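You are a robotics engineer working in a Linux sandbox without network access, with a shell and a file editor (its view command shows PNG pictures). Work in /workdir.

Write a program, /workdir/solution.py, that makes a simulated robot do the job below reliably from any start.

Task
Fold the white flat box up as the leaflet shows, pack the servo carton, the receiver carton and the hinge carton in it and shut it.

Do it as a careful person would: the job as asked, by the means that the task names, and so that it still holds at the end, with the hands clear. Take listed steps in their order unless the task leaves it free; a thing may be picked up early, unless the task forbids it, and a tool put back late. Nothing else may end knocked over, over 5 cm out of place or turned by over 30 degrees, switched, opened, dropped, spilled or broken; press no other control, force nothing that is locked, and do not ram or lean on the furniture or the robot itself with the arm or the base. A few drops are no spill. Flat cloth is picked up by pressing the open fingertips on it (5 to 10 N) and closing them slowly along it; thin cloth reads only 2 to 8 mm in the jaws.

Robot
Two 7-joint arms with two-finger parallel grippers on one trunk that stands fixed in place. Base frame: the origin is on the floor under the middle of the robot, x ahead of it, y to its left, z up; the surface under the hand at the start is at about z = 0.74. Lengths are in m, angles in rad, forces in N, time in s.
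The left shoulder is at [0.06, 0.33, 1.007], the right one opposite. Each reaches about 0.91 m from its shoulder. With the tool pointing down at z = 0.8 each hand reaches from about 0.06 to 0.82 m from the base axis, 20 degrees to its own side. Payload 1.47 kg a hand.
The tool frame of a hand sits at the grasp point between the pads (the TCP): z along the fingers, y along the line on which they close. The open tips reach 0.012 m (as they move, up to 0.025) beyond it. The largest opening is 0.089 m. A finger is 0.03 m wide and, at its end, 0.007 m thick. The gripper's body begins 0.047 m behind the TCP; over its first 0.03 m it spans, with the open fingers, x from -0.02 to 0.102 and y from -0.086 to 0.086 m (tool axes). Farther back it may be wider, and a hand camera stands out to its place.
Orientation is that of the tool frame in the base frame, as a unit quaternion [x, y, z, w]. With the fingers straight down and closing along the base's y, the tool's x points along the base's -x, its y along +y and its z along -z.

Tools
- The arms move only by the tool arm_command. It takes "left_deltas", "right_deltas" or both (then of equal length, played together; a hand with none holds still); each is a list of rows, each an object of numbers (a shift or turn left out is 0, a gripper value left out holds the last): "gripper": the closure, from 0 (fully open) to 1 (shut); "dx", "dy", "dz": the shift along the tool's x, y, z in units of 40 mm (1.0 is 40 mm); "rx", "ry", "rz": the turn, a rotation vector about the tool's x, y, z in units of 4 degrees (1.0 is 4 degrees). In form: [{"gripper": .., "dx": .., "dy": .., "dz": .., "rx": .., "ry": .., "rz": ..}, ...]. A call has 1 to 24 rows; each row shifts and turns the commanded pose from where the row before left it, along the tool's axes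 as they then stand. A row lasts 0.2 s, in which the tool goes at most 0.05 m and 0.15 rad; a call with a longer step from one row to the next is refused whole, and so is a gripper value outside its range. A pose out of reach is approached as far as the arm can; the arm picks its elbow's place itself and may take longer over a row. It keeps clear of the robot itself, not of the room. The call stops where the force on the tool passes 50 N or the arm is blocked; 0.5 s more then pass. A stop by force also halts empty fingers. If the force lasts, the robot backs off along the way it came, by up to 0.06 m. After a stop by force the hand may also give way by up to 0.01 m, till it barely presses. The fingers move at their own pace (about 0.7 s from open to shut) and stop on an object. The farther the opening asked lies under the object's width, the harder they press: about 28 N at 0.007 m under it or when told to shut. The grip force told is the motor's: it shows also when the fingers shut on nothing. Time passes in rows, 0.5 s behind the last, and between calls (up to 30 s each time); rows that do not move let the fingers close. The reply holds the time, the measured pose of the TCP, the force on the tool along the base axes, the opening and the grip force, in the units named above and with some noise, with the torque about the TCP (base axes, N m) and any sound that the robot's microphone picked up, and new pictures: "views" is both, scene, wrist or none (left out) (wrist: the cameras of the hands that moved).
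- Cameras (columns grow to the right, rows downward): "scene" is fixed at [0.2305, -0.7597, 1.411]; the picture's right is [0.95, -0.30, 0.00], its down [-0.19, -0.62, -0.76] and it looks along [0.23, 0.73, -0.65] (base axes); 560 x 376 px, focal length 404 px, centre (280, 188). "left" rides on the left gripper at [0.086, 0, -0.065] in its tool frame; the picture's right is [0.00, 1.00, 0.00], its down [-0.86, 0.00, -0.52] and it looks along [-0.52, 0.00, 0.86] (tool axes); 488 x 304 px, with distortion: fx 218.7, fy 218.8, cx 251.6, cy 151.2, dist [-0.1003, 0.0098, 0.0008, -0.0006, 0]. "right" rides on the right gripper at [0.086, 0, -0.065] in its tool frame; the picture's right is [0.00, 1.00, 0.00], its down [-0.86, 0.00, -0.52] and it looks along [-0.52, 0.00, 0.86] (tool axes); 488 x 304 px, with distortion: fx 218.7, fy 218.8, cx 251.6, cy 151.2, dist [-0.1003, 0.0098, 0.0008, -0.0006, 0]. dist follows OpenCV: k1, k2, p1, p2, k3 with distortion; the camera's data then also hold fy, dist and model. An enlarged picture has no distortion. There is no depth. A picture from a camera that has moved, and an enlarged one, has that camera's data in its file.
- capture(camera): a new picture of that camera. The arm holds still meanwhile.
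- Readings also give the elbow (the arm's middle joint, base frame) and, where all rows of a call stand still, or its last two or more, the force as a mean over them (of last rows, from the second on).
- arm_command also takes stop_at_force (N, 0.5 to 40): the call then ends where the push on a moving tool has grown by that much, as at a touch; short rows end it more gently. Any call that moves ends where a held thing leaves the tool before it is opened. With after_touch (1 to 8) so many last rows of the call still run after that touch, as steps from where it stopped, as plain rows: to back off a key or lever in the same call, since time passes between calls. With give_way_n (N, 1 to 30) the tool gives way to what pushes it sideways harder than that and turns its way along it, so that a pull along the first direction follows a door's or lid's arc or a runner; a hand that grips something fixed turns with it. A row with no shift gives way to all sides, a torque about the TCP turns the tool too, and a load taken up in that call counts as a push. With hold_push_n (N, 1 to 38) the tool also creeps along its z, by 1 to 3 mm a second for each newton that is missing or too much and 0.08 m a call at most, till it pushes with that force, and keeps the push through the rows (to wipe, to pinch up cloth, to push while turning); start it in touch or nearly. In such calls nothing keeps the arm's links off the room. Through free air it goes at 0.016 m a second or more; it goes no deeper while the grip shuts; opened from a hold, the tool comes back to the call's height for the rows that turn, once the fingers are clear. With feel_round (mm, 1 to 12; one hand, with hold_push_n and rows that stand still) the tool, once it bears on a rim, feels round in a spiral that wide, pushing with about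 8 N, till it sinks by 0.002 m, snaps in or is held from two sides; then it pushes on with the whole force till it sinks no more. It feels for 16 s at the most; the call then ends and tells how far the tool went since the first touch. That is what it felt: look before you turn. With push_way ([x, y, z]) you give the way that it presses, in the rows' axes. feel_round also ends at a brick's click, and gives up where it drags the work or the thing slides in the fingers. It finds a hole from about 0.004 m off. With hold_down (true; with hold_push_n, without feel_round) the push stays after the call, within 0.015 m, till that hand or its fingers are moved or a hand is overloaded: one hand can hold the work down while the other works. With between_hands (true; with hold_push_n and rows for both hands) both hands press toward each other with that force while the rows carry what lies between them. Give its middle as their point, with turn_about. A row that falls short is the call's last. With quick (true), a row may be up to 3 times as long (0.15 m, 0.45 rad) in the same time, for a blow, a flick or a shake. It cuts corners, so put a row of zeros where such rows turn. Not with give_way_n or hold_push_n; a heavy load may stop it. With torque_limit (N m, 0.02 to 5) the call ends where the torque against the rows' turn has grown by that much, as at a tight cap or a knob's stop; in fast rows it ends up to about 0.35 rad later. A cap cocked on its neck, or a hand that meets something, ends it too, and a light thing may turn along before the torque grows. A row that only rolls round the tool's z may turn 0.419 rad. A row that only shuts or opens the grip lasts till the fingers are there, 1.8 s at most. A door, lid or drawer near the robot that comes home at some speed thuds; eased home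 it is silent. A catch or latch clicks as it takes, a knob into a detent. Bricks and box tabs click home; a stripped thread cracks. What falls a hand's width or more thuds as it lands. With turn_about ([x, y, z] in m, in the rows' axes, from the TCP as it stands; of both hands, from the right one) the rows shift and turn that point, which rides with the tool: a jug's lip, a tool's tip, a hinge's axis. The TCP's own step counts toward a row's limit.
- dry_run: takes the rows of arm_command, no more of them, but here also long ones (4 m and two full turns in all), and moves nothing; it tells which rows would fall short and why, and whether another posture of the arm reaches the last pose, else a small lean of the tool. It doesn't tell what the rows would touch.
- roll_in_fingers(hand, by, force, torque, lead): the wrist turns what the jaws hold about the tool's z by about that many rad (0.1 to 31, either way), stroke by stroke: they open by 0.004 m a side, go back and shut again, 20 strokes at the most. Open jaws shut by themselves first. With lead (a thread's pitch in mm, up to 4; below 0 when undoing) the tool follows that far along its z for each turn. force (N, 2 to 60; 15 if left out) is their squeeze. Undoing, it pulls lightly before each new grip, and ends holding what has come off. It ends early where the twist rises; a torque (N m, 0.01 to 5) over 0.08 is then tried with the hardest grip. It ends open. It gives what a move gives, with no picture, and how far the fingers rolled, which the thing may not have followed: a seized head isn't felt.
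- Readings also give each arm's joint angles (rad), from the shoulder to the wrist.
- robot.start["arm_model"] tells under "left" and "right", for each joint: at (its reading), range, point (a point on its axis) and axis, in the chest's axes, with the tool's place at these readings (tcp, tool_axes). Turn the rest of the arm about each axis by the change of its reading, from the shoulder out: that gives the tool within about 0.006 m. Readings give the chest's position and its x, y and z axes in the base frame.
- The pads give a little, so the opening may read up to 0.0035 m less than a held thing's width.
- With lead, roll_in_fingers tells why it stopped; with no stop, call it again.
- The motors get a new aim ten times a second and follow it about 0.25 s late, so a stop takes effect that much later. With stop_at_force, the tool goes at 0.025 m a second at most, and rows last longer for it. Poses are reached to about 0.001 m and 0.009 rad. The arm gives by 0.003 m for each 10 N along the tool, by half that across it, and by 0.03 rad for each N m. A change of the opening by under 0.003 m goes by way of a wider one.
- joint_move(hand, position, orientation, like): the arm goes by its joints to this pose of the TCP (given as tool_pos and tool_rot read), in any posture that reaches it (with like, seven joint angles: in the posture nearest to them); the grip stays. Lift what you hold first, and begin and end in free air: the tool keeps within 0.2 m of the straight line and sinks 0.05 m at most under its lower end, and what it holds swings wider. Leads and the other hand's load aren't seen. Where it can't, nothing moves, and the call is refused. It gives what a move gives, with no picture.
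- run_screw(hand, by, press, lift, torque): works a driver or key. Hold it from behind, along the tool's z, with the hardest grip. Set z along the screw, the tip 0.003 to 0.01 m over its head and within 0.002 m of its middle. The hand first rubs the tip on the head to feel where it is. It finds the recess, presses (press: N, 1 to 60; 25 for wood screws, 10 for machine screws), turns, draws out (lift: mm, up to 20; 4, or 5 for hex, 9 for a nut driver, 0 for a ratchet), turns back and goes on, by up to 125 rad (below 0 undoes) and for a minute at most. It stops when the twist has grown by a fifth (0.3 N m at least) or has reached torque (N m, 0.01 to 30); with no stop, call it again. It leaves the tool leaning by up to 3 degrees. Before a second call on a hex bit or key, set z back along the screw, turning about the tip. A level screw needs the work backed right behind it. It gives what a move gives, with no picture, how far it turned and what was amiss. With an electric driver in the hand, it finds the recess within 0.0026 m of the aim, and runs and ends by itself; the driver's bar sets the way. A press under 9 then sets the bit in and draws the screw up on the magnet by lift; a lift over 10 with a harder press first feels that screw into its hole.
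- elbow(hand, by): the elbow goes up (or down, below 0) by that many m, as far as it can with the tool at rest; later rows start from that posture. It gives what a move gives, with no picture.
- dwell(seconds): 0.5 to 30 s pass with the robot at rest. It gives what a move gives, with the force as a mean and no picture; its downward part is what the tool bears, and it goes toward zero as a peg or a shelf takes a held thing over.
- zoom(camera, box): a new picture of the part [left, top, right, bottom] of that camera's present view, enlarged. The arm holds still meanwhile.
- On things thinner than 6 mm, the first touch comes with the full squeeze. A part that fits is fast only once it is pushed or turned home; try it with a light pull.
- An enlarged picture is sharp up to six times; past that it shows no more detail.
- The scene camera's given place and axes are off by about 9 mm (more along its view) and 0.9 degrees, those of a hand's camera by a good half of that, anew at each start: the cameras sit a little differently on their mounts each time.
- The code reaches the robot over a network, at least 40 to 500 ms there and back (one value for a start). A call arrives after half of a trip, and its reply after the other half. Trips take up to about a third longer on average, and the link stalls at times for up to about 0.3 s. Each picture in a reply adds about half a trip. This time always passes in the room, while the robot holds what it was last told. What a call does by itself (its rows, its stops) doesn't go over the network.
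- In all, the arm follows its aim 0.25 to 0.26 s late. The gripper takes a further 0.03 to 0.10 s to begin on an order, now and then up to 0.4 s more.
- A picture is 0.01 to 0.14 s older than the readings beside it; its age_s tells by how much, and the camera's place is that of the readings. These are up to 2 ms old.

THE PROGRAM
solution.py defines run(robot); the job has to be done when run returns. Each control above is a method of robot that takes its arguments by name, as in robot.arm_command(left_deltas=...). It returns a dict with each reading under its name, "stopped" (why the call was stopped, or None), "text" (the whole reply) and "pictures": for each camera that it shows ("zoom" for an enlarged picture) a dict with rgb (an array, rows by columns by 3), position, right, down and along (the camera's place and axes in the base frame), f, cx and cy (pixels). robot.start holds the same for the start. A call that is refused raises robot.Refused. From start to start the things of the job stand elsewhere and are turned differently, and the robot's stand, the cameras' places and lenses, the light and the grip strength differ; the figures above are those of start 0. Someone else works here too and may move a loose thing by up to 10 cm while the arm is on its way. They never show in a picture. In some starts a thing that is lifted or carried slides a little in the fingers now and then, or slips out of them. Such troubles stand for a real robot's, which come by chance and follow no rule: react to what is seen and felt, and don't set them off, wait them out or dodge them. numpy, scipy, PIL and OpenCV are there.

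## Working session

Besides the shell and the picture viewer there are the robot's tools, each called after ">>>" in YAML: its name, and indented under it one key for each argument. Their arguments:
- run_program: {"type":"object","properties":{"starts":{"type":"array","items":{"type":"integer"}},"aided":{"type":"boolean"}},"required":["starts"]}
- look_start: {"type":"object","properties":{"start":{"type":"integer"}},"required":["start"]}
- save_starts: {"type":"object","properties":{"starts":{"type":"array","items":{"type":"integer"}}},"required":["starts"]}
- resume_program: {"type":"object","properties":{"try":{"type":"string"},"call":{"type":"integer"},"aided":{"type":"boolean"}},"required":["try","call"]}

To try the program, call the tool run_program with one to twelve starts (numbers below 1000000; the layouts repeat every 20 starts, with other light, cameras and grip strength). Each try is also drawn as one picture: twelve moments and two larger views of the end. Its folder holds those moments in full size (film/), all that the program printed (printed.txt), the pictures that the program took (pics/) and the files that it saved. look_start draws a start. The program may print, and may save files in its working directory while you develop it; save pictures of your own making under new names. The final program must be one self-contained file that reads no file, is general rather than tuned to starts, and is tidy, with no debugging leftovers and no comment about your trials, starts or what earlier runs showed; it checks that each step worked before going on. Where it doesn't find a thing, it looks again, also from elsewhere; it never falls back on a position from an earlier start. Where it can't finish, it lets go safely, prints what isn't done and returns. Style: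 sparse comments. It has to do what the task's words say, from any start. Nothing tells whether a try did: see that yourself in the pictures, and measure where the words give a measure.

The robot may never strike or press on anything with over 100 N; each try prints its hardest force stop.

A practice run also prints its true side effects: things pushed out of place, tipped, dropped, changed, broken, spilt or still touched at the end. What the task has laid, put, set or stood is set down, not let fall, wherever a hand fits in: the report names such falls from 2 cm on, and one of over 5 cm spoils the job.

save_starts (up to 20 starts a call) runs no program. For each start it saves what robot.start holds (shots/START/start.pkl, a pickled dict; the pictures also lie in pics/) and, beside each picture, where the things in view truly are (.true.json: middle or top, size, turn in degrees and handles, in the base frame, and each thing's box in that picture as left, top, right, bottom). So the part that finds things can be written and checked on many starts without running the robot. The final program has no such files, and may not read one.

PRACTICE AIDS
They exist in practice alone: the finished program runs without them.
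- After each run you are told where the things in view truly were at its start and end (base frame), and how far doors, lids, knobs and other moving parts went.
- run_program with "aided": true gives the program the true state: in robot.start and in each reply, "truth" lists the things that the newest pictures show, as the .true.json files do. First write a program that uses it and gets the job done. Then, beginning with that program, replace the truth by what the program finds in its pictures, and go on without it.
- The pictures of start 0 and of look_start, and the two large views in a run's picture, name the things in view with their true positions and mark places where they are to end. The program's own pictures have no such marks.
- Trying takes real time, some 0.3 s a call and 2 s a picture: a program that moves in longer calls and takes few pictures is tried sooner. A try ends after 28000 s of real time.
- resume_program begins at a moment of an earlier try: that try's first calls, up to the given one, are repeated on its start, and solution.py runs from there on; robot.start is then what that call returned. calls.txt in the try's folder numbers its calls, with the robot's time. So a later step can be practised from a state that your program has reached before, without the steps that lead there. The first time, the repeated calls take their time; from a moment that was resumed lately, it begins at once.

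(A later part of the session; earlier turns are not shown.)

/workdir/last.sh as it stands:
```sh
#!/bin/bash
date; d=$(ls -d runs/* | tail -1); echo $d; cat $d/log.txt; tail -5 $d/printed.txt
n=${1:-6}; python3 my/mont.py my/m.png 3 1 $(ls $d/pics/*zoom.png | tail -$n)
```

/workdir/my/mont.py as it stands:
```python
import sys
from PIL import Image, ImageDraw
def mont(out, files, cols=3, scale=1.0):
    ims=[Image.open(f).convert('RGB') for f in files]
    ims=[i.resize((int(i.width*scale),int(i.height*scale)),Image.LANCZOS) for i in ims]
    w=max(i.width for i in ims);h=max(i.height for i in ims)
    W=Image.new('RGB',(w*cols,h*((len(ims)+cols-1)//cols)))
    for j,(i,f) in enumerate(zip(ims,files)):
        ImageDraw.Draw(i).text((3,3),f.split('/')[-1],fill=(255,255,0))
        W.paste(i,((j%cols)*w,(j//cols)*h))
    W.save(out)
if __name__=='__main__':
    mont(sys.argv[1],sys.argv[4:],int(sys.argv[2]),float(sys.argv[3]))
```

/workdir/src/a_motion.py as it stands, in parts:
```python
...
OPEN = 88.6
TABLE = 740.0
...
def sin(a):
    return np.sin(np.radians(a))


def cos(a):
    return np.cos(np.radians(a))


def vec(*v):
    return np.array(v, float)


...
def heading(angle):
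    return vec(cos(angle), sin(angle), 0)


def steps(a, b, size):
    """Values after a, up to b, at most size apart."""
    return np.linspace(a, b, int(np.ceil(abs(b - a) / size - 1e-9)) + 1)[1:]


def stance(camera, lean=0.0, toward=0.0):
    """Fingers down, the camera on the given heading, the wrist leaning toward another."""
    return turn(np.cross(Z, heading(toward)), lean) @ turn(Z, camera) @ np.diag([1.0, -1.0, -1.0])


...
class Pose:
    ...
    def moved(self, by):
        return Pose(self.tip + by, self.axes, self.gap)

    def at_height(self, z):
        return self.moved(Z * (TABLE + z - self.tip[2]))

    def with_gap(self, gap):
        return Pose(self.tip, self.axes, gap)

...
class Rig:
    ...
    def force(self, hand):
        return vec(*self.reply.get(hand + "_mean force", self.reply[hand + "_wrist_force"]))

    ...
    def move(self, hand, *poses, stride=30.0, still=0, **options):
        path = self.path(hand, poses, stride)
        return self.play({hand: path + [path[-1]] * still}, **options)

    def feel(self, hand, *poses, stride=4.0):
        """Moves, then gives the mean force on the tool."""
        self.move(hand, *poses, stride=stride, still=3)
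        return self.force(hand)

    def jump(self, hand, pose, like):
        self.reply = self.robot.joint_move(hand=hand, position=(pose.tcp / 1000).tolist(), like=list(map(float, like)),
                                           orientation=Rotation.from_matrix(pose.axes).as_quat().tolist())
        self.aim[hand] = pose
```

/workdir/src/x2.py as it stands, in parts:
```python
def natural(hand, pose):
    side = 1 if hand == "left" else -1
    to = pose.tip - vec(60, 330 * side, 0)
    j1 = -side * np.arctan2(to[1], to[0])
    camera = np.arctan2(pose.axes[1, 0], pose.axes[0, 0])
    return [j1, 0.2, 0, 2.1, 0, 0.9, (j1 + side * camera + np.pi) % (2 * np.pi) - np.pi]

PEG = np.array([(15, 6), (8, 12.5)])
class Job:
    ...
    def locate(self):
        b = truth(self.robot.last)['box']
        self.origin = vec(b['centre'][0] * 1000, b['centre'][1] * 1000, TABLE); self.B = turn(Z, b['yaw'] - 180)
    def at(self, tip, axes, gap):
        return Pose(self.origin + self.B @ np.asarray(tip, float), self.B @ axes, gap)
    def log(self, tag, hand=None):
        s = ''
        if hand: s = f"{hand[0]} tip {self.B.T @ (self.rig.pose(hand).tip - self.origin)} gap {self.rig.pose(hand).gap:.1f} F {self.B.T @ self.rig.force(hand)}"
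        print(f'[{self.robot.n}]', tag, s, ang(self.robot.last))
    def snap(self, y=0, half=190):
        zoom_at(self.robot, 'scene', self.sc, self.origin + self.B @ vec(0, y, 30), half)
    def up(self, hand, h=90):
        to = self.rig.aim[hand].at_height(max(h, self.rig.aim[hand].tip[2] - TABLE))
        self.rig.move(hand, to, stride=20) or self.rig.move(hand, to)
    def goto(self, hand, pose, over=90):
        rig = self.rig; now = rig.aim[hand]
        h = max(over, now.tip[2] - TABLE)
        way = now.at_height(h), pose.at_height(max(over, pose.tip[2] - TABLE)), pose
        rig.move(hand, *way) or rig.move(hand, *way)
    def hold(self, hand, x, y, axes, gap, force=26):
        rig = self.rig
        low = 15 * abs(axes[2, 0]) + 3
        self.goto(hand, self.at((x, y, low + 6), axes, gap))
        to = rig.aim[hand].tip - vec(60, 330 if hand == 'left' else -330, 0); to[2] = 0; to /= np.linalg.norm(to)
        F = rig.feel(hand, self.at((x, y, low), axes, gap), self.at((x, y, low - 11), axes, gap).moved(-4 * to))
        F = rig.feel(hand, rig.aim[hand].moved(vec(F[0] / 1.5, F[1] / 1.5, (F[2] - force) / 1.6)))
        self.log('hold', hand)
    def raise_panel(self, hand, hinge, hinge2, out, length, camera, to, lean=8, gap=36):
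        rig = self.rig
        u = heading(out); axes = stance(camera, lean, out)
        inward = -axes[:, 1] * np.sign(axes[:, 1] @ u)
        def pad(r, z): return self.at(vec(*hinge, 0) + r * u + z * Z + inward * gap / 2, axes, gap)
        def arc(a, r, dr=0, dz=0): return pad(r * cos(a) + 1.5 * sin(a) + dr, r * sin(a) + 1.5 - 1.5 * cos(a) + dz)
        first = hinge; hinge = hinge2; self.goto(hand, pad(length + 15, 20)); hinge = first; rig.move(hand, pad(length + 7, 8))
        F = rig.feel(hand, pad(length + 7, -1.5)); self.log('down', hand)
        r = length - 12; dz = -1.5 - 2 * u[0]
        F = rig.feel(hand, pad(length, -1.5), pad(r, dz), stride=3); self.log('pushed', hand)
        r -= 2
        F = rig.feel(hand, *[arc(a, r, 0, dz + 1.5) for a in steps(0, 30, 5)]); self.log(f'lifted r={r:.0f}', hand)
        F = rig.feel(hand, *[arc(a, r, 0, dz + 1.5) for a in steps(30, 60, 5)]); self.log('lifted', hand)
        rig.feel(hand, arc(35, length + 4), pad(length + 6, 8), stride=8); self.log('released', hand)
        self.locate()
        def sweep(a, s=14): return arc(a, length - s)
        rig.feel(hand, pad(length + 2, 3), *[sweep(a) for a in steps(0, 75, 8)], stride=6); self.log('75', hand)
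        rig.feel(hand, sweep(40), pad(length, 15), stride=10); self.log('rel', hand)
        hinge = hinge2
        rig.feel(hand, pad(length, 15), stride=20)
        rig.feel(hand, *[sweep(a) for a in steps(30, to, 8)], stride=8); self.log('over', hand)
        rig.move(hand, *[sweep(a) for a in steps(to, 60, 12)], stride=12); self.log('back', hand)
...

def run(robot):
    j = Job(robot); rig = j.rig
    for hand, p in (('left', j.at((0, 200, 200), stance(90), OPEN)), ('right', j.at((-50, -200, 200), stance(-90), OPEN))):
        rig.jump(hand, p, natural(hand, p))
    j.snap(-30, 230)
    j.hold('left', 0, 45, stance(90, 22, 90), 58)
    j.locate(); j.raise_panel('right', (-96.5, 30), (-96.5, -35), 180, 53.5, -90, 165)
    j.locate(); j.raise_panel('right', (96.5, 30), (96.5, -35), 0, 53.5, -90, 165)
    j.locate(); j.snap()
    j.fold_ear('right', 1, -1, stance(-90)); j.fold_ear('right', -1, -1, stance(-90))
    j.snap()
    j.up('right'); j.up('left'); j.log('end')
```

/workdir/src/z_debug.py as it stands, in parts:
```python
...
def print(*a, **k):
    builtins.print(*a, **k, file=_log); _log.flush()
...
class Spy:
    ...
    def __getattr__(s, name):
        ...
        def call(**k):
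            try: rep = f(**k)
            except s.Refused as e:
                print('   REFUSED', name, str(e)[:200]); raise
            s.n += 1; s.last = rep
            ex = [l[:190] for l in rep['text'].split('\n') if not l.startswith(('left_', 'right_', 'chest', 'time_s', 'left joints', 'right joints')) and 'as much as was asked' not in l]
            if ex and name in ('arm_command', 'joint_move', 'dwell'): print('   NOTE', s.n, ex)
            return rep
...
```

```bash
cd /workdir && ./last.sh 3
```

```text
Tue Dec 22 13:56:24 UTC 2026
runs/015_start3
[7] hold l tip [ 0.3 44.8  8.1] gap 61.4 F [-2.9  1.1 25.3]  box [0.496, -0.049, 0.741] -2.0 tilt 0
[10] down r tip [-139.9   30.2    3.2] gap 36.9 F [-2.2 -2.1  6.7]  box [0.496, -0.049, 0.741] -2.0 tilt 0
[11] pushed r tip [-127.5   30.6    3.2] gap 38.4 F [-10.8  -0.6   5.5]  box [0.498, -0.049, 0.741] -2.0 tilt 0
[12] lifted r=40 r tip [-120.7   29.5   21. ] gap 37.8 F [-9.5  0.5 -0.6] rs=20 box [0.502, -0.05, 0.741] -1.0 tilt 0
[13] lifted r tip [-107.1   30.1   40.5] gap 38.6 F [-12.4  -2.    7.1] rs=45 box [0.503, -0.05, 0.741] -2.0 tilt 0
[14] released r tip [-138.7   29.9   10.6] gap 36.3 F [-0.2  0.3 -0. ] rs=19 box [0.503, -0.05, 0.741] -2.0 tilt 0
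[15] 75 r tip [-92.3  30.1  42. ] gap 37.1 F [-3.4  0.5  0.6] rs=74 box [0.503, -0.049, 0.741] -2.0 tilt 0
[16] rel r tip [-133.1   29.8   17.9] gap 36.3 F [-0.3  0.1 -0.1] rs=37 box [0.503, -0.049, 0.741] -2.0 tilt 0
[18] over r tip [-41.3 -34.1  24.2] gap 38.4 F [-11.   -4.7  20.8] rbe=-41 rfe=-42 rs=151 box [0.503, -0.049, 0.741] -2.0 tilt 0
[19] back r tip [-99.7 -34.7  37.9] gap 36.1 F [-0.3  0.5 -0.1] rbe=-25 rfe=-25 rs=79 box [0.503, -0.049, 0.741] -2.0 tilt 0
[22] down r tip [139.4  29.6   3.2] gap 36.1 F [-0.4 -0.6  2.3] rbe=-25 rfe=-25 rs=79 box [0.503, -0.049, 0.741] -2.0 tilt 0
[23] pushed r tip [126.9  28.6   3.2] gap 38.3 F [ 9.6 -0.4  2.4] rbe=-24 rfe=-25 rs=79 box [0.5, -0.049, 0.741] -2.0 tilt 0
[24] lifted r=40 r tip [119.4  27.7  23.1] gap 38.3 F [10.5 -0.3  0. ] ls=22 rbe=-24 rfe=-24 rs=79 box [0.497, -0.049, 0.741] -2.0 tilt 0
[25] lifted r tip [106.7  27.4  41.2] gap 37.9 F [ 9.2 -0.9  4.2] ls=46 rbe=-24 rfe=-24 rs=79 box [0.497, -0.049, 0.741] -2.0 tilt 0
[26] released r tip [137.5  29.3  11. ] gap 36.7 F [-0.  -0.  -0.3] ls=20 rbe=-24 rfe=-24 rs=79 box [0.497, -0.049, 0.741] -2.0 tilt 0
[27] 75 r tip [91.8 29.9 42. ] gap 36.7 F [ 2.9  0.7 -1.1] ls=74 rbe=-24 rfe=-24 rs=79 box [0.497, -0.049, 0.741] -2.0 tilt 0
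[28] rel r tip [131.8  30.2  18. ] gap 36.5 F [ 0.2 -0.   0.3] ls=37 rbe=-24 rfe=-24 rs=79 box [0.497, -0.049, 0.741] -2.0 tilt 0
[30] over r tip [ 47.4 -34.1  26.6] gap 38.1 F [ 6.2 -1.  12.7] lbe=-19 lfe=-19 ls=144 rbe=-24 rfe=-24 rs=79 box [0.497, -0.049, 0.741] -2.0 tilt 0
[31] back r tip [ 99.7 -34.6  37.6] gap 36.5 F [-0.1  1.   0.6] lbe=-7 lfe=-7 ls=76 rbe=-24 rfe=-24 rs=79 box [0.497, -0.049, 0.741] -2.0 tilt 0
[34] ear 60 r tip [  71.9 -113.7   25. ] gap 0.2 F [ 0.5 -0.7 -0.1] lbe=59 lfe=-7 ls=91 rfe=-24 rs=79 box [0.497, -0.049, 0.741] -2.0 tilt 0
[35] ear over r tip [ 63.3 -51.6  24.5] gap 0.2 F [-0.1 -0.6  0.3] lbe=144 lfe=-7 ls=74 rfe=-24 rs=79 box [0.497, -0.049, 0.741] -2.0 tilt 0
[36] ear back r tip [  71.5 -113.1   24.1] gap 0.2 F [ 0.7  0.8 -0.3] lbe=76 lfe=-7 ls=73 rfe=-24 rs=79 box [0.497, -0.049, 0.741] -2.0 tilt 0
   NOTE 37 ['stops so far: 1, the hardest at 58 N', 'stopped in row 13 (right hand): the force on the tool passed its limit at 58 N (the readings are from after the stop); the commanded pose is now the measured one']
   NOTE 38 ['stops so far: 2, the hardest at 58 N', 'stopped in row 17 (right hand): the force on the tool passed its limit at 50 N (the readings are from after the stop); the commanded pose is now the measured one']
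   NOTE 39 ['stops so far: 2, the hardest at 58 N']
[39] ear 60 r tip [ -71.  -113.4   23.3] gap 0.2 F [-0.7 -1.2 -0.3] lfe=-7 ls=73 rbe=46 rfe=-23 rs=91 box [0.504, -0.045, 0.742] 2.0 tilt 0
   NOTE 40 ['stops so far: 2, the hardest at 58 N']
[40] ear over r tip [-63.6 -51.7  23.2] gap 0.2 F [0.6 0.2 0.5] lbe=76 lfe=-7 ls=73 rbe=162 rfe=-22 rs=78 box [0.507, -0.041, 0.741] 4.0 tilt 0
   NOTE 41 ['stops so far: 2, the hardest at 58 N']
[41] ear back r tip [ -72.1 -113.4   23.2] gap 0.2 F [-0.1 -0.1 -0.2] lfe=-7 ls=73 rbe=86 rfe=-22 rs=78 box [0.506, -0.042, 0.741] 4.0 tilt 0
   NOTE 43 ['stops so far: 2, the hardest at 58 N']
   NOTE 44 ['stops so far: 2, the hardest at 58 N']
[44] end  lfe=-7 ls=73 rbe=86 rfe=-22 rs=78 box [0.506, -0.042, 0.741] 4.0 tilt 0
```

```bash
cd /workdir
python3 - <<'EOF'
s=open('/workdir/src/x2.py').read()
a=s.index("    def raise_panel"); b=s.index("def run(")
s=s[:a]+'''    def padder(self, hinge, out, camera, lean, gap):
        u = heading(out)
        def pad(r, z, lean=lean, gap=gap):
            axes = stance(camera, lean, out)
            inward = -axes[:, 1] * np.sign(axes[:, 1] @ u)
            return self.at(vec(*hinge, 0) + r * u + z * Z + inward * gap / 2, axes, gap)
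        def arc(a, r, dz=0, **k): return pad(r * cos(a) + 1.5 * sin(a), r * sin(a) + 1.5 - 1.5 * cos(a) + dz, **k)
        return pad, arc
    def raise_panel(self, hand, hinge, hinge2, out, length, camera, to, lean=8, gap=36):
        rig = self.rig
        u = heading(out)
        pad, arc = self.padder(hinge, out, camera, lean, gap)
        pad2, arc2 = self.padder(hinge2, out, camera, lean, gap)
        self.goto(hand, pad2(length + 12, 20))
        rig.move(hand, pad(length + 7, 8))
        F = rig.feel(hand, pad(length + 7, -1.5)); self.log('down', hand)
        r = length - 12; dz = -2 * (u @ (vec(.85, .3, 0) if hand == 'right' else vec(.85, -.3, 0)))
        F = rig.feel(hand, pad(length, -1.5), pad(r, dz - 1.5), stride=3); self.log('pushed', hand)
        r -= 2
        F = rig.feel(hand, *[arc(a, r, dz) for a in steps(0, 60, 5)]); self.log('lifted', hand)
        rig.move(hand, arc(35, length + 4), pad(length + 6, 8), stride=8); self.log('released', hand)
        self.locate()
        rig.feel(hand, pad(length + 2, 3), *[arc(a, r) for a in steps(0, 75, 8)], stride=6); self.log('75', hand)
        if hinge != hinge2:
            rig.move(hand, arc(40, r), pad(length, 15), pad2(length, 15), stride=15)
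        rig.feel(hand, *[arc2(a, r) for a in steps(30 if hinge != hinge2 else 75, to, 8)], stride=8); self.log('over', hand)
        rig.move(hand, *[arc2(a, r) for a in steps(to, 50, 12)], stride=12); self.log('back', hand)
    def fold_ear(self, hand, sx, sy, axes, to=112):
        rig = self.rig
        def peg(a, r=40, z=24):
            e = vec(-sx * sin(a), sy * cos(a), 0); n = vec(sx * cos(a), sy * sin(a), 0)
            m = np.abs([n @ axes[:, 0], n @ axes[:, 1]])
            return self.at(vec(sx * 99, sy * 78.3, z) + r * e + n * (1.5 + (PEG @ m).max()), axes, 0)
        self.goto(hand, self.at((sx * 140, sy * 118, 24), axes, 0))
        rig.feel(hand, *[peg(a) for a in steps(-10, to, 10)], stride=10); self.log('ear over', hand)
        rig.move(hand, *[peg(a) for a in steps(to, 40, 15)], stride=15); self.log('ear back', hand)

'''+'''def run(robot):
    j = Job(robot); rig = j.rig
    for hand, p in (('left', j.at((0, 200, 200), stance(90), OPEN)), ('right', j.at((-50, -200, 200), stance(-90), OPEN))):
        rig.jump(hand, p, natural(hand, p))
    j.snap(-30, 230)
    j.hold('left', 0, 45, stance(90, 22, 90), OPEN)
    j.locate(); j.raise_panel('right', (-96.5, 30), (-96.5, -35), 180, 53.5, -90, 136)
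    j.locate(); j.raise_panel('right', (96.5, 30), (96.5, -35), 0, 53.5, -90, 136)
    j.locate(); j.snap()
    j.fold_ear('right', 1, -1, stance(-90)); j.fold_ear('right', -1, -1, stance(-90))
    j.up('left'); j.goto('left', j.at((0, 160, 100), stance(90), 0)); j.locate()
    j.hold('right', 0, -31, stance(-90, 28, -90), OPEN)
    j.locate()
    j.fold_ear('left', 1, 1, stance(90)); j.fold_ear('left', -1, 1, stance(90))
    j.goto('left', j.at((0, 220, 100), stance(0), 36))
    j.snap(60, 150); j.locate()
    j.raise_panel('left', (0, 138), (0, 138), 90, 53, 0, 140)
    j.snap(60, 150)
    j.up('left'); j.up('right'); j.log('end')
    print(rig.reply['left_joint angles'], rig.reply['right_joint angles'])
'''
open('/workdir/src/x2.py','w').write(s)
EOF
sed -i "s/'left joints', 'right joints'/'left joints', 'right joints', 'stops so far'/" src/z_debug.py
cat src/a_motion.py src/z_debug.py src/x2.py > solution.py
```

```text
(no output)
```

>>> run_program:
  starts: [3]
  aided: true

```text
start 3: the program ran to its end; ended at 164 s after 60 calls; force stops 0; side effects: none; picture: runs/016_start3/film.png
truly, at the start (base frame, m): white flat box middle [0.496, -0.049, 0.741], turned 178.0 degrees; servo carton middle [0.454, 0.197, 0.75], turned -156.0 degrees; white flat box inside top [0.496, -0.051, 0.743], turned 178.0 degrees; receiver carton middle [0.362, 0.263, 0.749], turned -24.0 degrees; hinge carton middle [0.672, 0.241, 0.749], turned -6.0 degrees; aileron servo middle [0.427, 0.355, 0.756], turned -82.0 degrees; wing rib middle [0.583, 0.332, 0.761], turned -90.0 degrees; wing rib middle [0.587, 0.304, 0.761], turned -90.0 degrees; wing rib middle [0.591, 0.36, 0.761], turned -90.0 degrees; wing rib middle [0.585, 0.388, 0.761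], turned -90.0 degrees; wing rib middle [0.59, 0.416, 0.761], turned -90.0 degrees; white flat box right side middle [0.373, -0.045, 0.741], turned to 0.0 degrees (shut 90.0, open 0.0); root brace middle [0.447, 0.465, 0.752], turned -90.0 degrees; wing rib middle [0.582, 0.444, 0.761], turned -90.0 degrees; white flat box back wall middle [0.493, -0.158, 0.741], turned to -0.0 degrees (shut 90.0, open 0.0); servo mount middle [0.391, 0.465, 0.755], turned -90.0 degrees
truly, at the end (base frame, m): white flat box middle [0.498, -0.052, 0.742], turned 179.0 degrees; servo carton middle [0.454, 0.197, 0.75], turned -156.0 degrees; white flat box inside top [0.498, -0.054, 0.743], turned 179.0 degrees; receiver carton middle [0.362, 0.263, 0.749], turned -24.0 degrees; hinge carton middle [0.672, 0.241, 0.749], turned -6.0 degrees; white flat box inner wall middle [0.501, 0.098, 0.767], turned to 69.1 degrees (shut 90.0, open 0.0); white flat box wall top middle [0.501, 0.086, 0.742], turned to 1.4 degrees (shut 90.0, open 0.0); white flat box front wall middle [0.5, 0.056, 0.742], turned to 0.8 degrees (shut 90.0, open 0.0); white flat box right back ear middle [0.416, -0.145, 0.774], turned to 57.2 degrees (shut 90.0, open 0.0); white flat box back wall middle [0.497, -0.16, 0.742], turned to -0.0 degrees (shut 90.0, open 0.0); white flat box right front ear middle [0.419, 0.044, 0.774], turned to 57.1 degrees (shut 90.0, open 0.0); white flat box left back ear middle [0.582, -0.148, 0.776], turned to 56.8 degrees (shut 90.0, open 0.0); white flat box left front ear middle [0.585, 0.041, 0.776], turned to 56.1 degrees (shut 90.0, open 0.0); white flat box right side middle [0.394, -0.05, 0.767], turned to 72.1 degrees (shut 90.0, open 0.0); white flat box left side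 middle [0.606, -0.054, 0.766], turned to 65.3 degrees (shut 90.0, open 0.0); white flat box lid middle [0.495, -0.263, 0.741], turned to 0.0 degrees (shut 90.0, open 0.0)
truly, parts that move: white flat box right side turns from 90 (shut) to 0 (open) degrees: 0 at the start, 0 to 126.1 on the way, 72.1 at the end; white flat box back wall turns from 90 (shut) to 0 (open) degrees: -0 at the start, -0 to 0.2 on the way, -0 at the end; white flat box inner wall turns from 90 (shut) to 0 (open) degrees: -0 at the start, -0 to 132.3 on the way, 69.1 at the end; white flat box wall top turns from 90 (shut) to 0 (open) degrees: -0 at the start, -0.4 to 13.2 on the way, 1.4 at the end; white flat box front wall turns from 90 (shut) to 0 (open) degrees: -0 at the start, -0.1 to 6.1 on the way, 0.8 at the end; white flat box right front ear turns from 90 (shut) to 0 (open) degrees: -0 at the start, -0 to 110.8 on the way, 57.1 at the end; white flat box left front ear turns from 90 (shut) to 0 (open) degrees: -0 at the start, -0 to 108 on the way, 56.1 at the end; white flat box lid turns from 90 (shut) to 0 (open) degrees: 0 at the start, -0.2 to 0 on the way, 0 at the end
```

```bash
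cd /workdir && ./last.sh 3
```

```text
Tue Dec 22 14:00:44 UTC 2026
runs/016_start3
[7] hold l tip [ 0.2 45.1  7.9] gap 88.6 F [-2.8  1.4 25. ]  box [0.496, -0.049, 0.741] -2.0 tilt 0
[10] down r tip [-139.7   30.3    3.2] gap 36.1 F [-0.4 -2.   4.3]  box [0.496, -0.049, 0.741] -2.0 tilt 0
[11] pushed r tip [-126.9   31.1    3. ] gap 37.5 F [-10.5   0.    5.7]  box [0.499, -0.05, 0.741] -2.0 tilt 0
[12] lifted r tip [-106.4   30.4   39. ] gap 38.2 F [-12.   -2.1   6.1] rs=43 box [0.505, -0.049, 0.741] -1.0 tilt 0
[13] released r tip [-138.5   30.     9.7] gap 36.1 F [0.7 0.2 0.4] rs=17 box [0.505, -0.049, 0.741] -1.0 tilt 0
[14] 75 r tip [-92.5  30.3  41.8] gap 36.3 F [-4.   0.2  1. ] rs=72 box [0.506, -0.049, 0.741] -1.0 tilt 0
[16] over r tip [-52.4 -34.5  36.7] gap 37.2 F [-7.3 -1.7  8.4] rs=126 box [0.507, -0.048, 0.741] -1.0 tilt 0
[17] back r tip [-105.2  -35.2   33.1] gap 35.4 F [ 0.3 -0.3 -0.5] rs=125 box [0.506, -0.048, 0.741] -1.0 tilt 0
[20] down r tip [139.6  30.6   3. ] gap 35.4 F [-0.6 -0.1  3. ] rs=125 box [0.505, -0.048, 0.741] -1.0 tilt 0
[21] pushed r tip [125.6  28.5   2.8] gap 37.8 F [8.8 0.5 2.5] rs=124 box [0.502, -0.049, 0.741] -1.0 tilt 0
[22] lifted r tip [106.9  27.6  40.9] gap 37.8 F [ 9.7 -0.9  5. ] ls=46 rs=74 box [0.499, -0.049, 0.741] -1.0 tilt 0
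[23] released r tip [137.3  29.8  11. ] gap 35.8 F [-0.2 -0.2 -0.5] ls=19 rs=74 box [0.499, -0.049, 0.741] -1.0 tilt 0
[24] 75 r tip [92.2 30.2 43.6] gap 36.4 F [3.4 1.2 0.5] ls=75 rs=74 box [0.499, -0.049, 0.741] -1.0 tilt 0
[26] over r tip [ 52.1 -35.1  34.1] gap 36.2 F [3.4 0.6 0.9] ls=132 rs=74 box [0.499, -0.049, 0.741] -1.0 tilt 0
[27] back r tip [104.5 -35.6  33.5] gap 35.7 F [ 0.2  0.7 -0.6] ls=68 rs=74 box [0.499, -0.049, 0.741] -1.0 tilt 0
[30] ear over r tip [ 55.  -80.6  24.4] gap 0.0 F [-0.2 -0.6  0.3] lbe=110 ls=74 rs=74 box [0.499, -0.049, 0.741] -1.0 tilt 0
[31] ear back r tip [  86.4 -119.3   24. ] gap 0.0 F [0.5 0.5 0.2] lbe=58 ls=67 rs=74 box [0.499, -0.049, 0.741] -1.0 tilt 0
[33] ear over r tip [-55.9 -79.5  24.4] gap 0.0 F [-0.3 -0.6  0.4] lbe=57 ls=67 rbe=111 rs=80 box [0.499, -0.049, 0.741] -1.0 tilt 0
[34] ear back r tip [ -85.5 -119.    24.5] gap 0.0 F [ 0.7 -0.1  0.6] ls=67 rbe=57 rs=72 box [0.499, -0.049, 0.741] -1.0 tilt 0
   NOTE 35 ['stopped in row 3 (left hand): the held thing left the tool; the commanded pose is now the measured one']
[40] hold r tip [ -0.1 -30.6   9.2] gap 88.6 F [-3.4 -0.8 26. ] lbe=57 ls=67 rbe=57 rs=72 box [0.498, -0.048, 0.741] -1.0 tilt 0
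[42] ear over l tip [52.7 81.3 20. ] gap 0.0 F [0.3 0.7 0.5] lbe=57 lfe=108 ls=76 rbe=57 rs=72 box [0.498, -0.048, 0.741] -1.0 tilt 0
[43] ear back l tip [ 83.2 120.5  20.7] gap 0.0 F [-0.9  1.   1.5] lbe=57 lfe=59 ls=65 rbe=57 rs=72 box [0.498, -0.048, 0.741] -1.0 tilt 0
[45] ear over l tip [-57.   81.3  21.2] gap 0.0 F [0.1 0.8 0.5] lbe=57 lfe=56 ls=65 rbe=57 rfe=111 rs=79 box [0.499, -0.048, 0.741] -1.0 tilt 0
[46] ear back l tip [-87.5 120.3  21.4] gap 0.0 F [ 0.4  0.4 -0.7] lbe=57 lfe=56 ls=65 rbe=57 rfe=57 rs=72 box [0.499, -0.048, 0.741] -1.0 tilt 0
[51] down l tip [ -2.6 181.6   2.7] gap 36.5 F [-3.7  1.7  8. ] lbe=57 lfe=56 ls=65 rbe=57 rfe=57 rs=72 box [0.499, -0.048, 0.741] -1.0 tilt 0
[52] pushed l tip [ -0.1 172.7   2.8] gap 38.7 F [-1.5 14.5  8.6] lbe=57 lfe=56 ls=65 rbe=57 rfe=57 rs=72 box [0.499, -0.048, 0.741] -1.0 tilt 0
[53] lifted l tip [  0.6 153.7  39.1] gap 39.4 F [-3.  17.5 11.2] iw=31 lbe=57 lfe=56 ls=65 rbe=57 rfe=57 rs=72 wt=13 box [0.5, -0.052, 0.741] -1.0 tilt 0
[54] released l tip [ -2.6 180.2   8.4] gap 36.1 F [ 0.7 -0.5  0.4] fw=1 iw=11 lbe=57 lfe=56 ls=65 rbe=57 rfe=57 rs=72 box [0.5, -0.052, 0.741] -1.0 tilt 0
[55] 75 l tip [ -1.  134.8  39. ] gap 36.8 F [0.  3.7 1.8] fw=6 iw=54 lbe=57 lfe=56 ls=65 rbe=57 rfe=57 rs=72 wt=13 box [0.5, -0.052, 0.741] -1.0 tilt 0
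[56] over l tip [-0.8 94.6 28. ] gap 36.8 F [-0.4  4.   1.8] fw=3 iw=132 lbe=57 lfe=75 ls=65 rbe=57 rfe=75 rs=72 wt=11 box [0.5, -0.052, 0.741] -1.0 tilt 0
[57] back l tip [ -2.5 147.5  30.1] gap 36.3 F [ 0.3 -0.1 -0.2] fw=1 iw=69 lbe=57 lfe=56 ls=65 rbe=57 rfe=57 rs=72 wt=1 box [0.5, -0.052, 0.741] -1.0 tilt 0
[60] end  fw=1 iw=69 lbe=57 lfe=56 ls=65 rbe=57 rfe=57 rs=72 wt=1 box [0.498, -0.052, 0.742] -1.0 tilt 0
[0.185, 0.225, 0.264, 2.143, 0.099, 0.737, 0.354] [-0.038, 0.22, 0.436, 2.269, 0.682, 0.586, 1.408]
```

View /workdir/my/m.png

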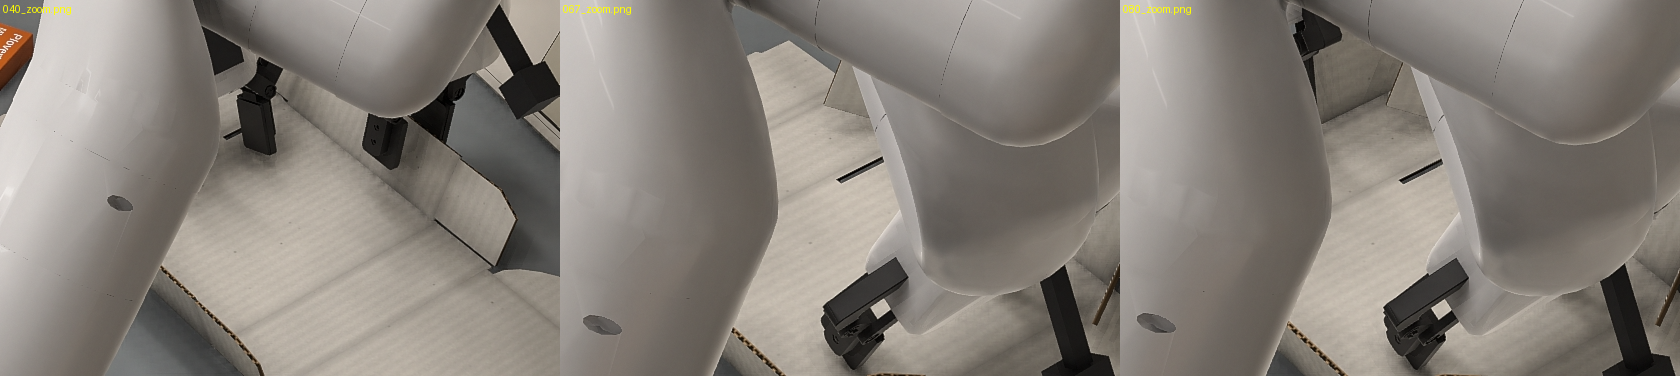

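```bash
cd /workdir
python3 - <<'EOF'
s=open('/workdir/src/x2.py').read()
b=s.index("def run(")
s=s.replace("""        to = self.rig.aim[hand].at_height(max(h, self.rig.aim[hand].tip[2] - TABLE))
""","""        to = self.rig.aim[hand].at_height(max(h, self.rig.aim[hand].tip[2] - TABLE)); to = to.with_gap(min(OPEN, to.gap + 10))
""")
b=s.index("def run(")
open('/workdir/src/x2.py','w').write(s[:b])
open('/workdir/src/r2.py','w').write(s[b:])
EOF
cat > src/r3.py <<'EOF'
def run(robot):
    j = Job(robot); rig = j.rig; H = 'left'
    j.snap(60, 150)
    j.hold('right', 0, -31, stance(-90, 28, -90), 70); j.locate()
    def grip(a, lean, s, gap):
        axes = stance(0, lean, 90)
        return j.at(vec(0, 81.7 + 59.7 * cos(a), 1.5 + 59.7 * sin(a)) - s * axes[:, 2], axes, gap)
    j.goto(H, grip(0, 15, 70, 40))
    rig.move(H, grip(0, 15, 25, 40)); rig.feel(H, grip(0, 15, 25, 0)); j.log('grip', H)
    rig.feel(H, *[grip(a, 15 - a * 25 / 60, 25, 0) for a in steps(0, 60, 6)], stride=8); j.log('carried', H)
    rig.feel(H, *[grip(a, -5, 25, 0) for a in steps(60, 30, 10)], stride=10); j.log('eased', H)
    rig.feel(H, grip(30, -5, 25, OPEN)); j.log('open', H)
    pad, arc = j.padder((0, 81.7), 90, 0, 35, OPEN)
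    rig.feel(H, pad(75, 14), stride=12); j.log('behind', H)
    rig.feel(H, *[arc(a, 49, lean=35 + (a - 15) * 15 / 72) for a in steps(12, 60, 8)], stride=10); j.log('60', H)
    rig.feel(H, *[arc(a, 49, lean=35 + (a - 15) * 15 / 72) for a in steps(60, 87, 8)], stride=10); j.log('87', H); j.snap(60, 150)
    rig.feel(H, arc(87, 49, lean=50, gap=44).moved(j.B @ vec(0, 0, 0))); j.log('closed in', H)
    rig.feel(H, arc(87, 49, lean=20, gap=44)); j.log('lean 20', H)
    rig.feel(H, arc(87, 49, lean=0, gap=44)); j.log('lean 0', H)
    for a in (30, 45, 60):
        rig.feel(H, pad(3.5, 61 - 42 * sin(a), lean=0, gap=5.5 + 42 * cos(a))); j.log(f'roll {a}', H)
    j.snap(60, 150)
    rig.feel(H, pad(2.5, 18, lean=0, gap=22)); j.log('22', H)
    rig.feel(H, pad(2, 18, lean=0, gap=14)); j.log('14', H)
    rig.feel(H, j.at((0, 78.6, 18), stance(0), 0)); j.log('squeeze', H)
    rig.feel(H, j.at((0, 78.6, 18), stance(0), 20)); j.log('20', H)
    j.snap(60, 150)
    robot.capture(camera='right')
EOF
cat src/a_motion.py src/z_debug.py src/x2.py src/r3.py > solution.py
```

```text
(no output)
```

>>> resume_program:
  try: "016_start3"
  call: 60
  aided: true

```text
start 3: the program ran to its end; ended at 217 s after 28 calls; force stops 0; side effects: parcel is still touched; parcel front is still touched; parcel roll is still touched; parcel inner is still touched; picture: runs/017_start3/film.png
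truly, at the start (base frame, m): white flat box middle [0.496, -0.049, 0.741], turned 178.0 degrees; servo carton middle [0.454, 0.197, 0.75], turned -156.0 degrees; white flat box inside top [0.496, -0.051, 0.743], turned 178.0 degrees; receiver carton middle [0.362, 0.263, 0.749], turned -24.0 degrees; hinge carton middle [0.672, 0.241, 0.749], turned -6.0 degrees; aileron servo middle [0.427, 0.355, 0.756], turned -82.0 degrees; wing rib middle [0.583, 0.332, 0.761], turned -90.0 degrees; wing rib middle [0.587, 0.304, 0.761], turned -90.0 degrees; wing rib middle [0.591, 0.36, 0.761], turned -90.0 degrees; wing rib middle [0.585, 0.388, 0.761], turned -90.0 degrees; wing rib middle [0.59, 0.416, 0.761], turned -90.0 degrees; white flat box right side middle [0.373, -0.045, 0.741], turned to 0.0 degrees (shut 90.0, open 0.0); root brace middle [0.447, 0.465, 0.752], turned -90.0 degrees; wing rib middle [0.582, 0.444, 0.761], turned -90.0 degrees; white flat box back wall middle [0.493, -0.158, 0.741], turned to -0.0 degrees (shut 90.0, open 0.0); servo mount middle [0.391, 0.465, 0.755], turned -90.0 degrees
truly, at the end (base frame, m): white flat box middle [0.499, -0.052, 0.741], turned 179.0 degrees; servo carton middle [0.454, 0.197, 0.75], turned -156.0 degrees; white flat box inside top [0.499, -0.053, 0.743], turned 179.0 degrees; receiver carton middle [0.362, 0.263, 0.749], turned -24.0 degrees; hinge carton middle [0.672, 0.241, 0.749], turned -6.0 degrees; white flat box wall top middle [0.501, 0.03, 0.798], turned to -0.4 degrees (shut 90.0, open 0.0); white flat box inner wall middle [0.5, 0.005, 0.805], turned to 81.7 degrees (shut 90.0, open 0.0); white flat box front wall middle [0.501, 0.03, 0.768], turned to 89.6 degrees (shut 90.0, open 0.0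); white flat box back wall middle [0.498, -0.16, 0.742], turned to 0.2 degrees (shut 90.0, open 0.0); white flat box right front ear middle [0.422, 0.019, 0.776], turned to 106.9 degrees (shut 90.0, open 0.0); white flat box left front ear middle [0.581, 0.014, 0.776], turned to 112.2 degrees (shut 90.0, open 0.0); white flat box right back ear middle [0.416, -0.144, 0.774], turned to 57.2 degrees (shut 90.0, open 0.0); white flat box left back ear middle [0.581, -0.147, 0.775], turned to 56.8 degrees (shut 90.0, open 0.0); white flat box right side middle [0.395, -0.05, 0.767], turned to 71.5 degrees (shut 90.0, open 0.0); white flat box left side middle [0.606, -0.053, 0.766], turned to 68.5 degrees (shut 90.0, open 0.0); white flat box lid middle [0.496, -0.263, 0.742], turned to -0.2 degrees (shut 90.0, open 0.0)
truly, parts that move: white flat box right side turns from 90 (shut) to 0 (open) degrees: 0 at the start, 0 to 126.1 on the way, 71.5 at the end; white flat box back wall turns from 90 (shut) to 0 (open) degrees: -0 at the start, -0 to 0.6 on the way, 0.2 at the end; white flat box inner wall turns from 90 (shut) to 0 (open) degrees: -0 at the start, -0 to 132.3 on the way, 81.7 at the end; white flat box wall top turns from 90 (shut) to 0 (open) degrees: -0 at the start, -0.7 to 13.2 on the way, -0.4 at the end; white flat box front wall turns from 90 (shut) to 0 (open) degrees: -0 at the start, -0.1 to 96.2 on the way, 89.6 at the end; white flat box right front ear turns from 90 (shut) to 0 (open) degrees: -0 at the start, -0 to 113.3 on the way, 106.9 at the end; white flat box left front ear turns from 90 (shut) to 0 (open) degrees: -0 at the start, -0 to 115.7 on the way, 112.2 at the end; white flat box lid turns from 90 (shut) to 0 (open) degrees: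 0 at the start, -0.2 to 0 on the way, -0.2 at the end
```

```bash
cd /workdir && ./last.sh 3
```

```text
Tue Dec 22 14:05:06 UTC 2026
runs/017_start3
[5] hold r tip [ -0.4 -30.7   9.2] gap 74.5 F [-3.8 -0.6 28.4] fw=1 iw=69 lbe=57 lfe=56 ls=65 rbe=57 rfe=57 rs=72 wt=1 box [0.498, -0.052, 0.741] -1.0 tilt 0
[8] grip l tip [ -0.  147.9  25.4] gap 2.8 F [-0.1 -0.7  0.3] fw=1 iw=72 lbe=57 lfe=56 ls=65 rbe=57 rfe=57 rs=72 wt=2 box [0.499, -0.052, 0.741] -1.0 tilt 0
[9] carried l tip [  0.  107.5  77.8] gap 2.8 F [-1.3  0.9 -5.7] fw=60 iw=40 lbe=57 lfe=71 ls=58 rbe=57 rfe=73 rs=63 box [0.499, -0.052, 0.742] -1.0 tilt 0
[10] eased l tip [ -0.  130.4  58. ] gap 2.8 F [ 0.2 -2.1 -2.1] fw=33 iw=62 lbe=57 lfe=56 ls=58 rbe=57 rfe=57 rs=63 box [0.499, -0.052, 0.741] -1.0 tilt 0
[11] open l tip [ -0.6 131.1  56.6] gap 88.5 F [ 0.2 -0.1 -0. ] fw=28 iw=62 lbe=57 lfe=56 ls=58 rbe=57 rfe=57 rs=63 box [0.499, -0.052, 0.741] -1.0 tilt 0
[12] behind l tip [  0.1 120.4  39.5] gap 88.5 F [-0.1  0.1  0.2] fw=28 iw=62 lbe=57 lfe=56 ls=58 rbe=57 rfe=57 rs=63 box [0.499, -0.052, 0.741] -1.0 tilt 0
[13] 60 l tip [ 0.4 76.5 74. ] gap 88.5 F [-0.8  2.4 -2. ] fw=59 iw=62 lbe=57 lfe=70 ls=57 rbe=57 rfe=72 rs=61 box [0.499, -0.052, 0.741] -1.0 tilt 0
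[14] 87 l tip [ 0.7 58.4 85.2] gap 88.5 F [-0.5  3.8 -1.5] fw=84 iw=59 lbe=57 lfe=94 ls=57 rbe=57 rfe=91 rs=62 box [0.499, -0.052, 0.741] -1.0 tilt 0
[16] closed in l tip [ 0.4 72.3 67.9] gap 45.0 F [0.4 2.2 1.6] fw=85 iw=57 lbe=57 lfe=92 ls=60 rbe=57 rfe=90 rs=64 box [0.499, -0.052, 0.741] -1.0 tilt 0
[17] lean 20 l tip [ 0.7 61.1 63.9] gap 45.5 F [-1.3 -1.5  8.7] fw=96 iw=67 lbe=57 lfe=116 ls=66 rbe=57 rfe=113 rs=68 wt=1 box [0.499, -0.052, 0.741] -1.0 tilt 0
[18] lean 0 l tip [ 1.5 60.7 56.8] gap 46.7 F [ 0.1 -1.7 10. ] fw=93 iw=71 lbe=57 lfe=114 ls=66 rbe=57 rfe=110 rs=69 wt=3 box [0.499, -0.052, 0.741] -1.0 tilt 0
[19] roll 30 l tip [ 1.7 62.9 45.9] gap 45.8 F [0.3 0.9 7.6] fw=94 iw=72 lbe=57 lfe=116 ls=66 rbe=57 rfe=112 rs=70 wt=2 box [0.499, -0.052, 0.741] -1.0 tilt 0
[20] roll 45 l tip [ 1.3 67.9 36. ] gap 38.9 F [0.5 2.7 7.2] fw=95 iw=71 lbe=57 lfe=114 ls=67 rbe=57 rfe=111 rs=70 box [0.499, -0.052, 0.741] -1.0 tilt 0
[21] roll 60 l tip [ 1.5 69.3 34.6] gap 38.2 F [-2.1  1.5 14.1] fw=93 iw=74 lbe=57 lfe=112 ls=66 rbe=57 rfe=108 rs=70 wt=-1 box [0.499, -0.052, 0.741] -1.0 tilt 0
[23] 22 l tip [ 2.1 69.6 33.4] gap 39.0 F [-6.1  3.4 23.3] fw=92 iw=76 lbe=57 lfe=112 ls=67 rbe=57 rfe=108 rs=70 wt=-1 box [0.499, -0.052, 0.741] -1.0 tilt 0
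[24] 14 l tip [ 2.1 71.  33.2] gap 38.1 F [-4.7  0.5 21.6] fw=90 iw=78 lbe=57 lfe=110 ls=67 rbe=57 rfe=106 rs=70 wt=-1 box [0.499, -0.052, 0.741] -1.0 tilt 0
[25] squeeze l tip [ 2.3 72.  32.7] gap 38.1 F [-4.6 -0.1 22.5] fw=89 iw=80 lbe=57 lfe=110 ls=67 rbe=57 rfe=105 rs=70 wt=-1 box [0.499, -0.052, 0.741] -1.0 tilt 0
[26] 20 l tip [ 2.  73.5 32.9] gap 34.0 F [-6.3  2.2 23.7] fw=90 iw=81 lbe=57 lfe=112 ls=68 rbe=57 rfe=107 rs=71 box [0.499, -0.052, 0.741] -1.0 tilt 0
```

```bash
cd /workdir
cat > src/r4.py <<'EOF'
def run(robot):
    j = Job(robot); rig = j.rig; H = 'right'
    for hand, p in (('left', j.at((0, 200, 200), stance(90), OPEN)), ('right', j.at((-50, -200, 200), stance(-90), OPEN))):
        rig.jump(hand, p, natural(hand, p))
    j.snap(-30, 230)
    j.hold('left', 10, 45, stance(90, 22, 90), 50)
    j.locate(); j.raise_panel('right', (-96.5, 30), (-96.5, -35), 180, 53.5, -90, 130)
    pad, arc = j.padder((-96.5, -25), 180, -90, 8, 20)
    rig.feel(H, *[arc(a, 43) for a in steps(50, 135, 10)], stride=10); j.log('135', H)
    for a in (145, 155, 165, 172, 179, 186, 193):
        F = rig.feel(H, arc(a, 43)); j.log(f'{a}', H)
        if np.linalg.norm(F) > 38: break
    j.snap(0, 130)
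    rig.feel(H, *[arc(a, 43) for a in steps(a, 50, 10)], stride=10); j.log('back', H)
    j.up('right'); j.up('left'); j.log('end')
EOF
cat src/a_motion.py src/z_debug.py src/x2.py src/r4.py > solution.py
```

```text
(no output)
```

>>> run_program:
  starts: [3]
  aided: true

```text
start 3: the program ran to its end; ended at 68 s after 28 calls; force stops 1, the hardest at 50 N; side effects: none; picture: runs/018_start3/film.png
truly, at the start (base frame, m): white flat box middle [0.496, -0.049, 0.741], turned 178.0 degrees; servo carton middle [0.454, 0.197, 0.75], turned -156.0 degrees; white flat box inside top [0.496, -0.051, 0.743], turned 178.0 degrees; receiver carton middle [0.362, 0.263, 0.749], turned -24.0 degrees; hinge carton middle [0.672, 0.241, 0.749], turned -6.0 degrees; aileron servo middle [0.427, 0.355, 0.756], turned -82.0 degrees; wing rib middle [0.583, 0.332, 0.761], turned -90.0 degrees; wing rib middle [0.587, 0.304, 0.761], turned -90.0 degrees; wing rib middle [0.591, 0.36, 0.761], turned -90.0 degrees; wing rib middle [0.585, 0.388, 0.761], turned -90.0 degrees; wing rib middle [0.59, 0.416, 0.761], turned -90.0 degrees; white flat box right side middle [0.373, -0.045, 0.741], turned to 0.0 degrees (shut 90.0, open 0.0); root brace middle [0.447, 0.465, 0.752], turned -90.0 degrees; wing rib middle [0.582, 0.444, 0.761], turned -90.0 degrees; white flat box back wall middle [0.493, -0.158, 0.741], turned to -0.0 degrees (shut 90.0, open 0.0); servo mount middle [0.391, 0.465, 0.755], turned -90.0 degrees
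truly, at the end (base frame, m): white flat box middle [0.518, -0.049, 0.742], turned -180.0 degrees; servo carton middle [0.454, 0.197, 0.75], turned -156.0 degrees; white flat box inside top [0.518, -0.051, 0.743], turned -180.0 degrees; receiver carton middle [0.362, 0.263, 0.749], turned -24.0 degrees; hinge carton middle [0.672, 0.241, 0.749], turned -6.0 degrees; white flat box right side middle [0.424, -0.049, 0.768], turned to 95.1 degrees (shut 90.0, open 0.0); white flat box right back ear middle [0.405, -0.149, 0.77], turned to -42.6 degrees (shut 90.0, open 0.0); white flat box front wall middle [0.518, 0.059, 0.742], turned to 0.2 degrees (shut 90.0, open 0.0); white flat box wall top middle [0.518, 0.089, 0.742], turned to -0.1 degrees (shut 90.0, open 0.0); white flat box right front ear middle [0.404, 0.051, 0.77], turned to -42.7 degrees (shut 90.0, open 0.0); white flat box back wall middle [0.519, -0.157, 0.742], turned to -0.0 degrees (shut 90.0, open 0.0); white flat box inner wall middle [0.518, 0.119, 0.742], turned to -0.0 degrees (shut 90.0, open 0.0); white flat box left front ear middle [0.641, 0.059, 0.742], turned to 0.2 degrees (shut 90.0, open 0.0); white flat box left side middle [0.641, -0.049, 0.742], turned to 0.2 degrees (shut 90.0, open 0.0); white flat box right lid wing middle [0.406, -0.264, 0.742], turned to 0.0 degrees (shut 90.0, open 0.0); white flat box lid middle [0.519, -0.26, 0.741], turned to 0.0 degrees (shut 90.0, open 0.0)
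truly, parts that move: white flat box right side turns from 90 (shut) to 0 (open) degrees: 0 at the start, 0 to 161.7 on the way, 95.1 at the end; white flat box back wall turns from 90 (shut) to 0 (open) degrees: -0 at the start, -0 to 0.1 on the way, -0 at the end; white flat box inner wall turns from 90 (shut) to 0 (open) degrees: -0 at the start, -0 to -0 on the way, -0 at the end; white flat box wall top turns from 90 (shut) to 0 (open) degrees: -0 at the start, -0.1 to -0 on the way, -0.1 at the end; white flat box front wall turns from 90 (shut) to 0 (open) degrees: -0 at the start, -0 to 0.2 on the way, 0.2 at the end; white flat box left front ear turns from 90 (shut) to 0 (open) degrees: -0 at the start, -0 to 0.2 on the way, 0.2 at the end; white flat box right front ear turns from 90 (shut) to 0 (open) degrees: -0 at the start, -78.9 to -0 on the way, -42.7 at the end; white flat box lid turns from 90 (shut) to 0 (open) degrees: 0 at the start, -0.1 to 0 on the way, 0 at the end
```

```bash
cd /workdir && ./last.sh 1 | tail -13
```

```text
[16] over r tip [-55.2 -34.6  36.9] gap 36.9 F [-2.9 -0.4  1.7] rs=126 box [0.504, -0.05, 0.741] -2.0 tilt 0
[17] back r tip [-105.3  -34.2   34. ] gap 36.3 F [ 0.4 -0.3  0.7] rs=66 box [0.504, -0.05, 0.741] -2.0 tilt 0
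[18] 135 r tip [-57.1 -24.5  35. ] gap 20.9 F [-1.8  1.4  2.2] rs=133 box [0.504, -0.05, 0.741] -2.0 tilt 0
[19] 145 r tip [-52.9 -24.4  31.2] gap 21.3 F [-5.1 -0.4  7. ] rbe=-10 rfe=-10 rs=140 box [0.504, -0.05, 0.741] -2.0 tilt 0
[20] 155 r tip [-49.4 -24.4  27. ] gap 21.3 F [-7.5 -2.3 11.9] rbe=-28 rfe=-28 rs=147 box [0.504, -0.05, 0.741] -2.0 tilt 0
[21] 165 r tip [-45.5 -24.2  19.9] gap 20.8 F [-7.3 -2.7 13.8] rbe=-67 rfe=-67 rs=158 box [0.504, -0.05, 0.741] -2.0 tilt 0
[22] 172 r tip [-44.2 -24.4  18. ] gap 21.8 F [-7.9 -3.  16.6] rbe=-77 rfe=-77 rs=161 box [0.504, -0.05, 0.741] -1.0 tilt 0
[23] 179 r tip [-43.7 -24.2  17.3] gap 22.0 F [-11.   -6.2  26.8] rbe=-79 rfe=-79 rs=162 box [0.504, -0.049, 0.741] -1.0 tilt 0
   NOTE 24 ['stopped in row 5 (left hand): the force on the tool passed its limit at 50 N (the readings are from after the stop); the commanded pose is now the measured one']
[24] 186 r tip [-48.1 -22.6  13. ] gap 22.7 F [-17.8  -8.8  34.1] rbe=-69 rfe=-69 rs=157 box [0.511, -0.048, 0.741] -1.0 tilt 0
   NOTE 26 ['stopped in row 5 (right hand): the held thing left the tool; the commanded pose is now the measured one']
[26] back r tip [-47.9 -25.5  22.4] gap 19.8 F [ 0.8 -0.3  2.3] rbe=-43 rfe=-43 rs=147 box [0.515, -0.049, 0.741] -1.0 tilt 0
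[28] end  rbe=-43 rfe=-43 rs=95 box [0.518, -0.049, 0.742] 0.0 tilt 0
```

```bash
cd /workdir && cat > src/r4.py <<'EOF'
def run(robot):
    j = Job(robot); rig = j.rig; H = 'right'
    for hand, p in (('left', j.at((0, 200, 200), stance(90), OPEN)), ('right', j.at((-50, -200, 200), stance(-90), OPEN))):
        rig.jump(hand, p, natural(hand, p))
    j.snap(-30, 230)
    j.hold('left', 10, 45, stance(90, 22, 90), 50)
    j.locate(); j.raise_panel('right', (-96.5, 30), (-96.5, -35), 180, 53.5, -90, 130)
    pad, arc = j.padder((-96.5, -25), 180, -90, 8, 20)
    for a, wait in ((135, 0), (135, 8), (155, 0), (165, 0), (165, 8), (172, 0), (178, 0), (178, 8)):
        F = rig.feel(H, *[arc(a, 43) for a in steps(50, a, 10)], stride=10); j.log(f'{a}', H)
        if wait: robot.dwell(seconds=wait); j.log('waited')
        rig.move(H, *[arc(a, 43, gap=24) for a in steps(a, 50, 10)], stride=10); j.log('back')
        print(rig.force('left'))
    j.up('right'); j.up('left'); j.log('end')
EOF
cat src/a_motion.py src/z_debug.py src/x2.py src/r4.py > solution.py
```

```text
(no output)
```

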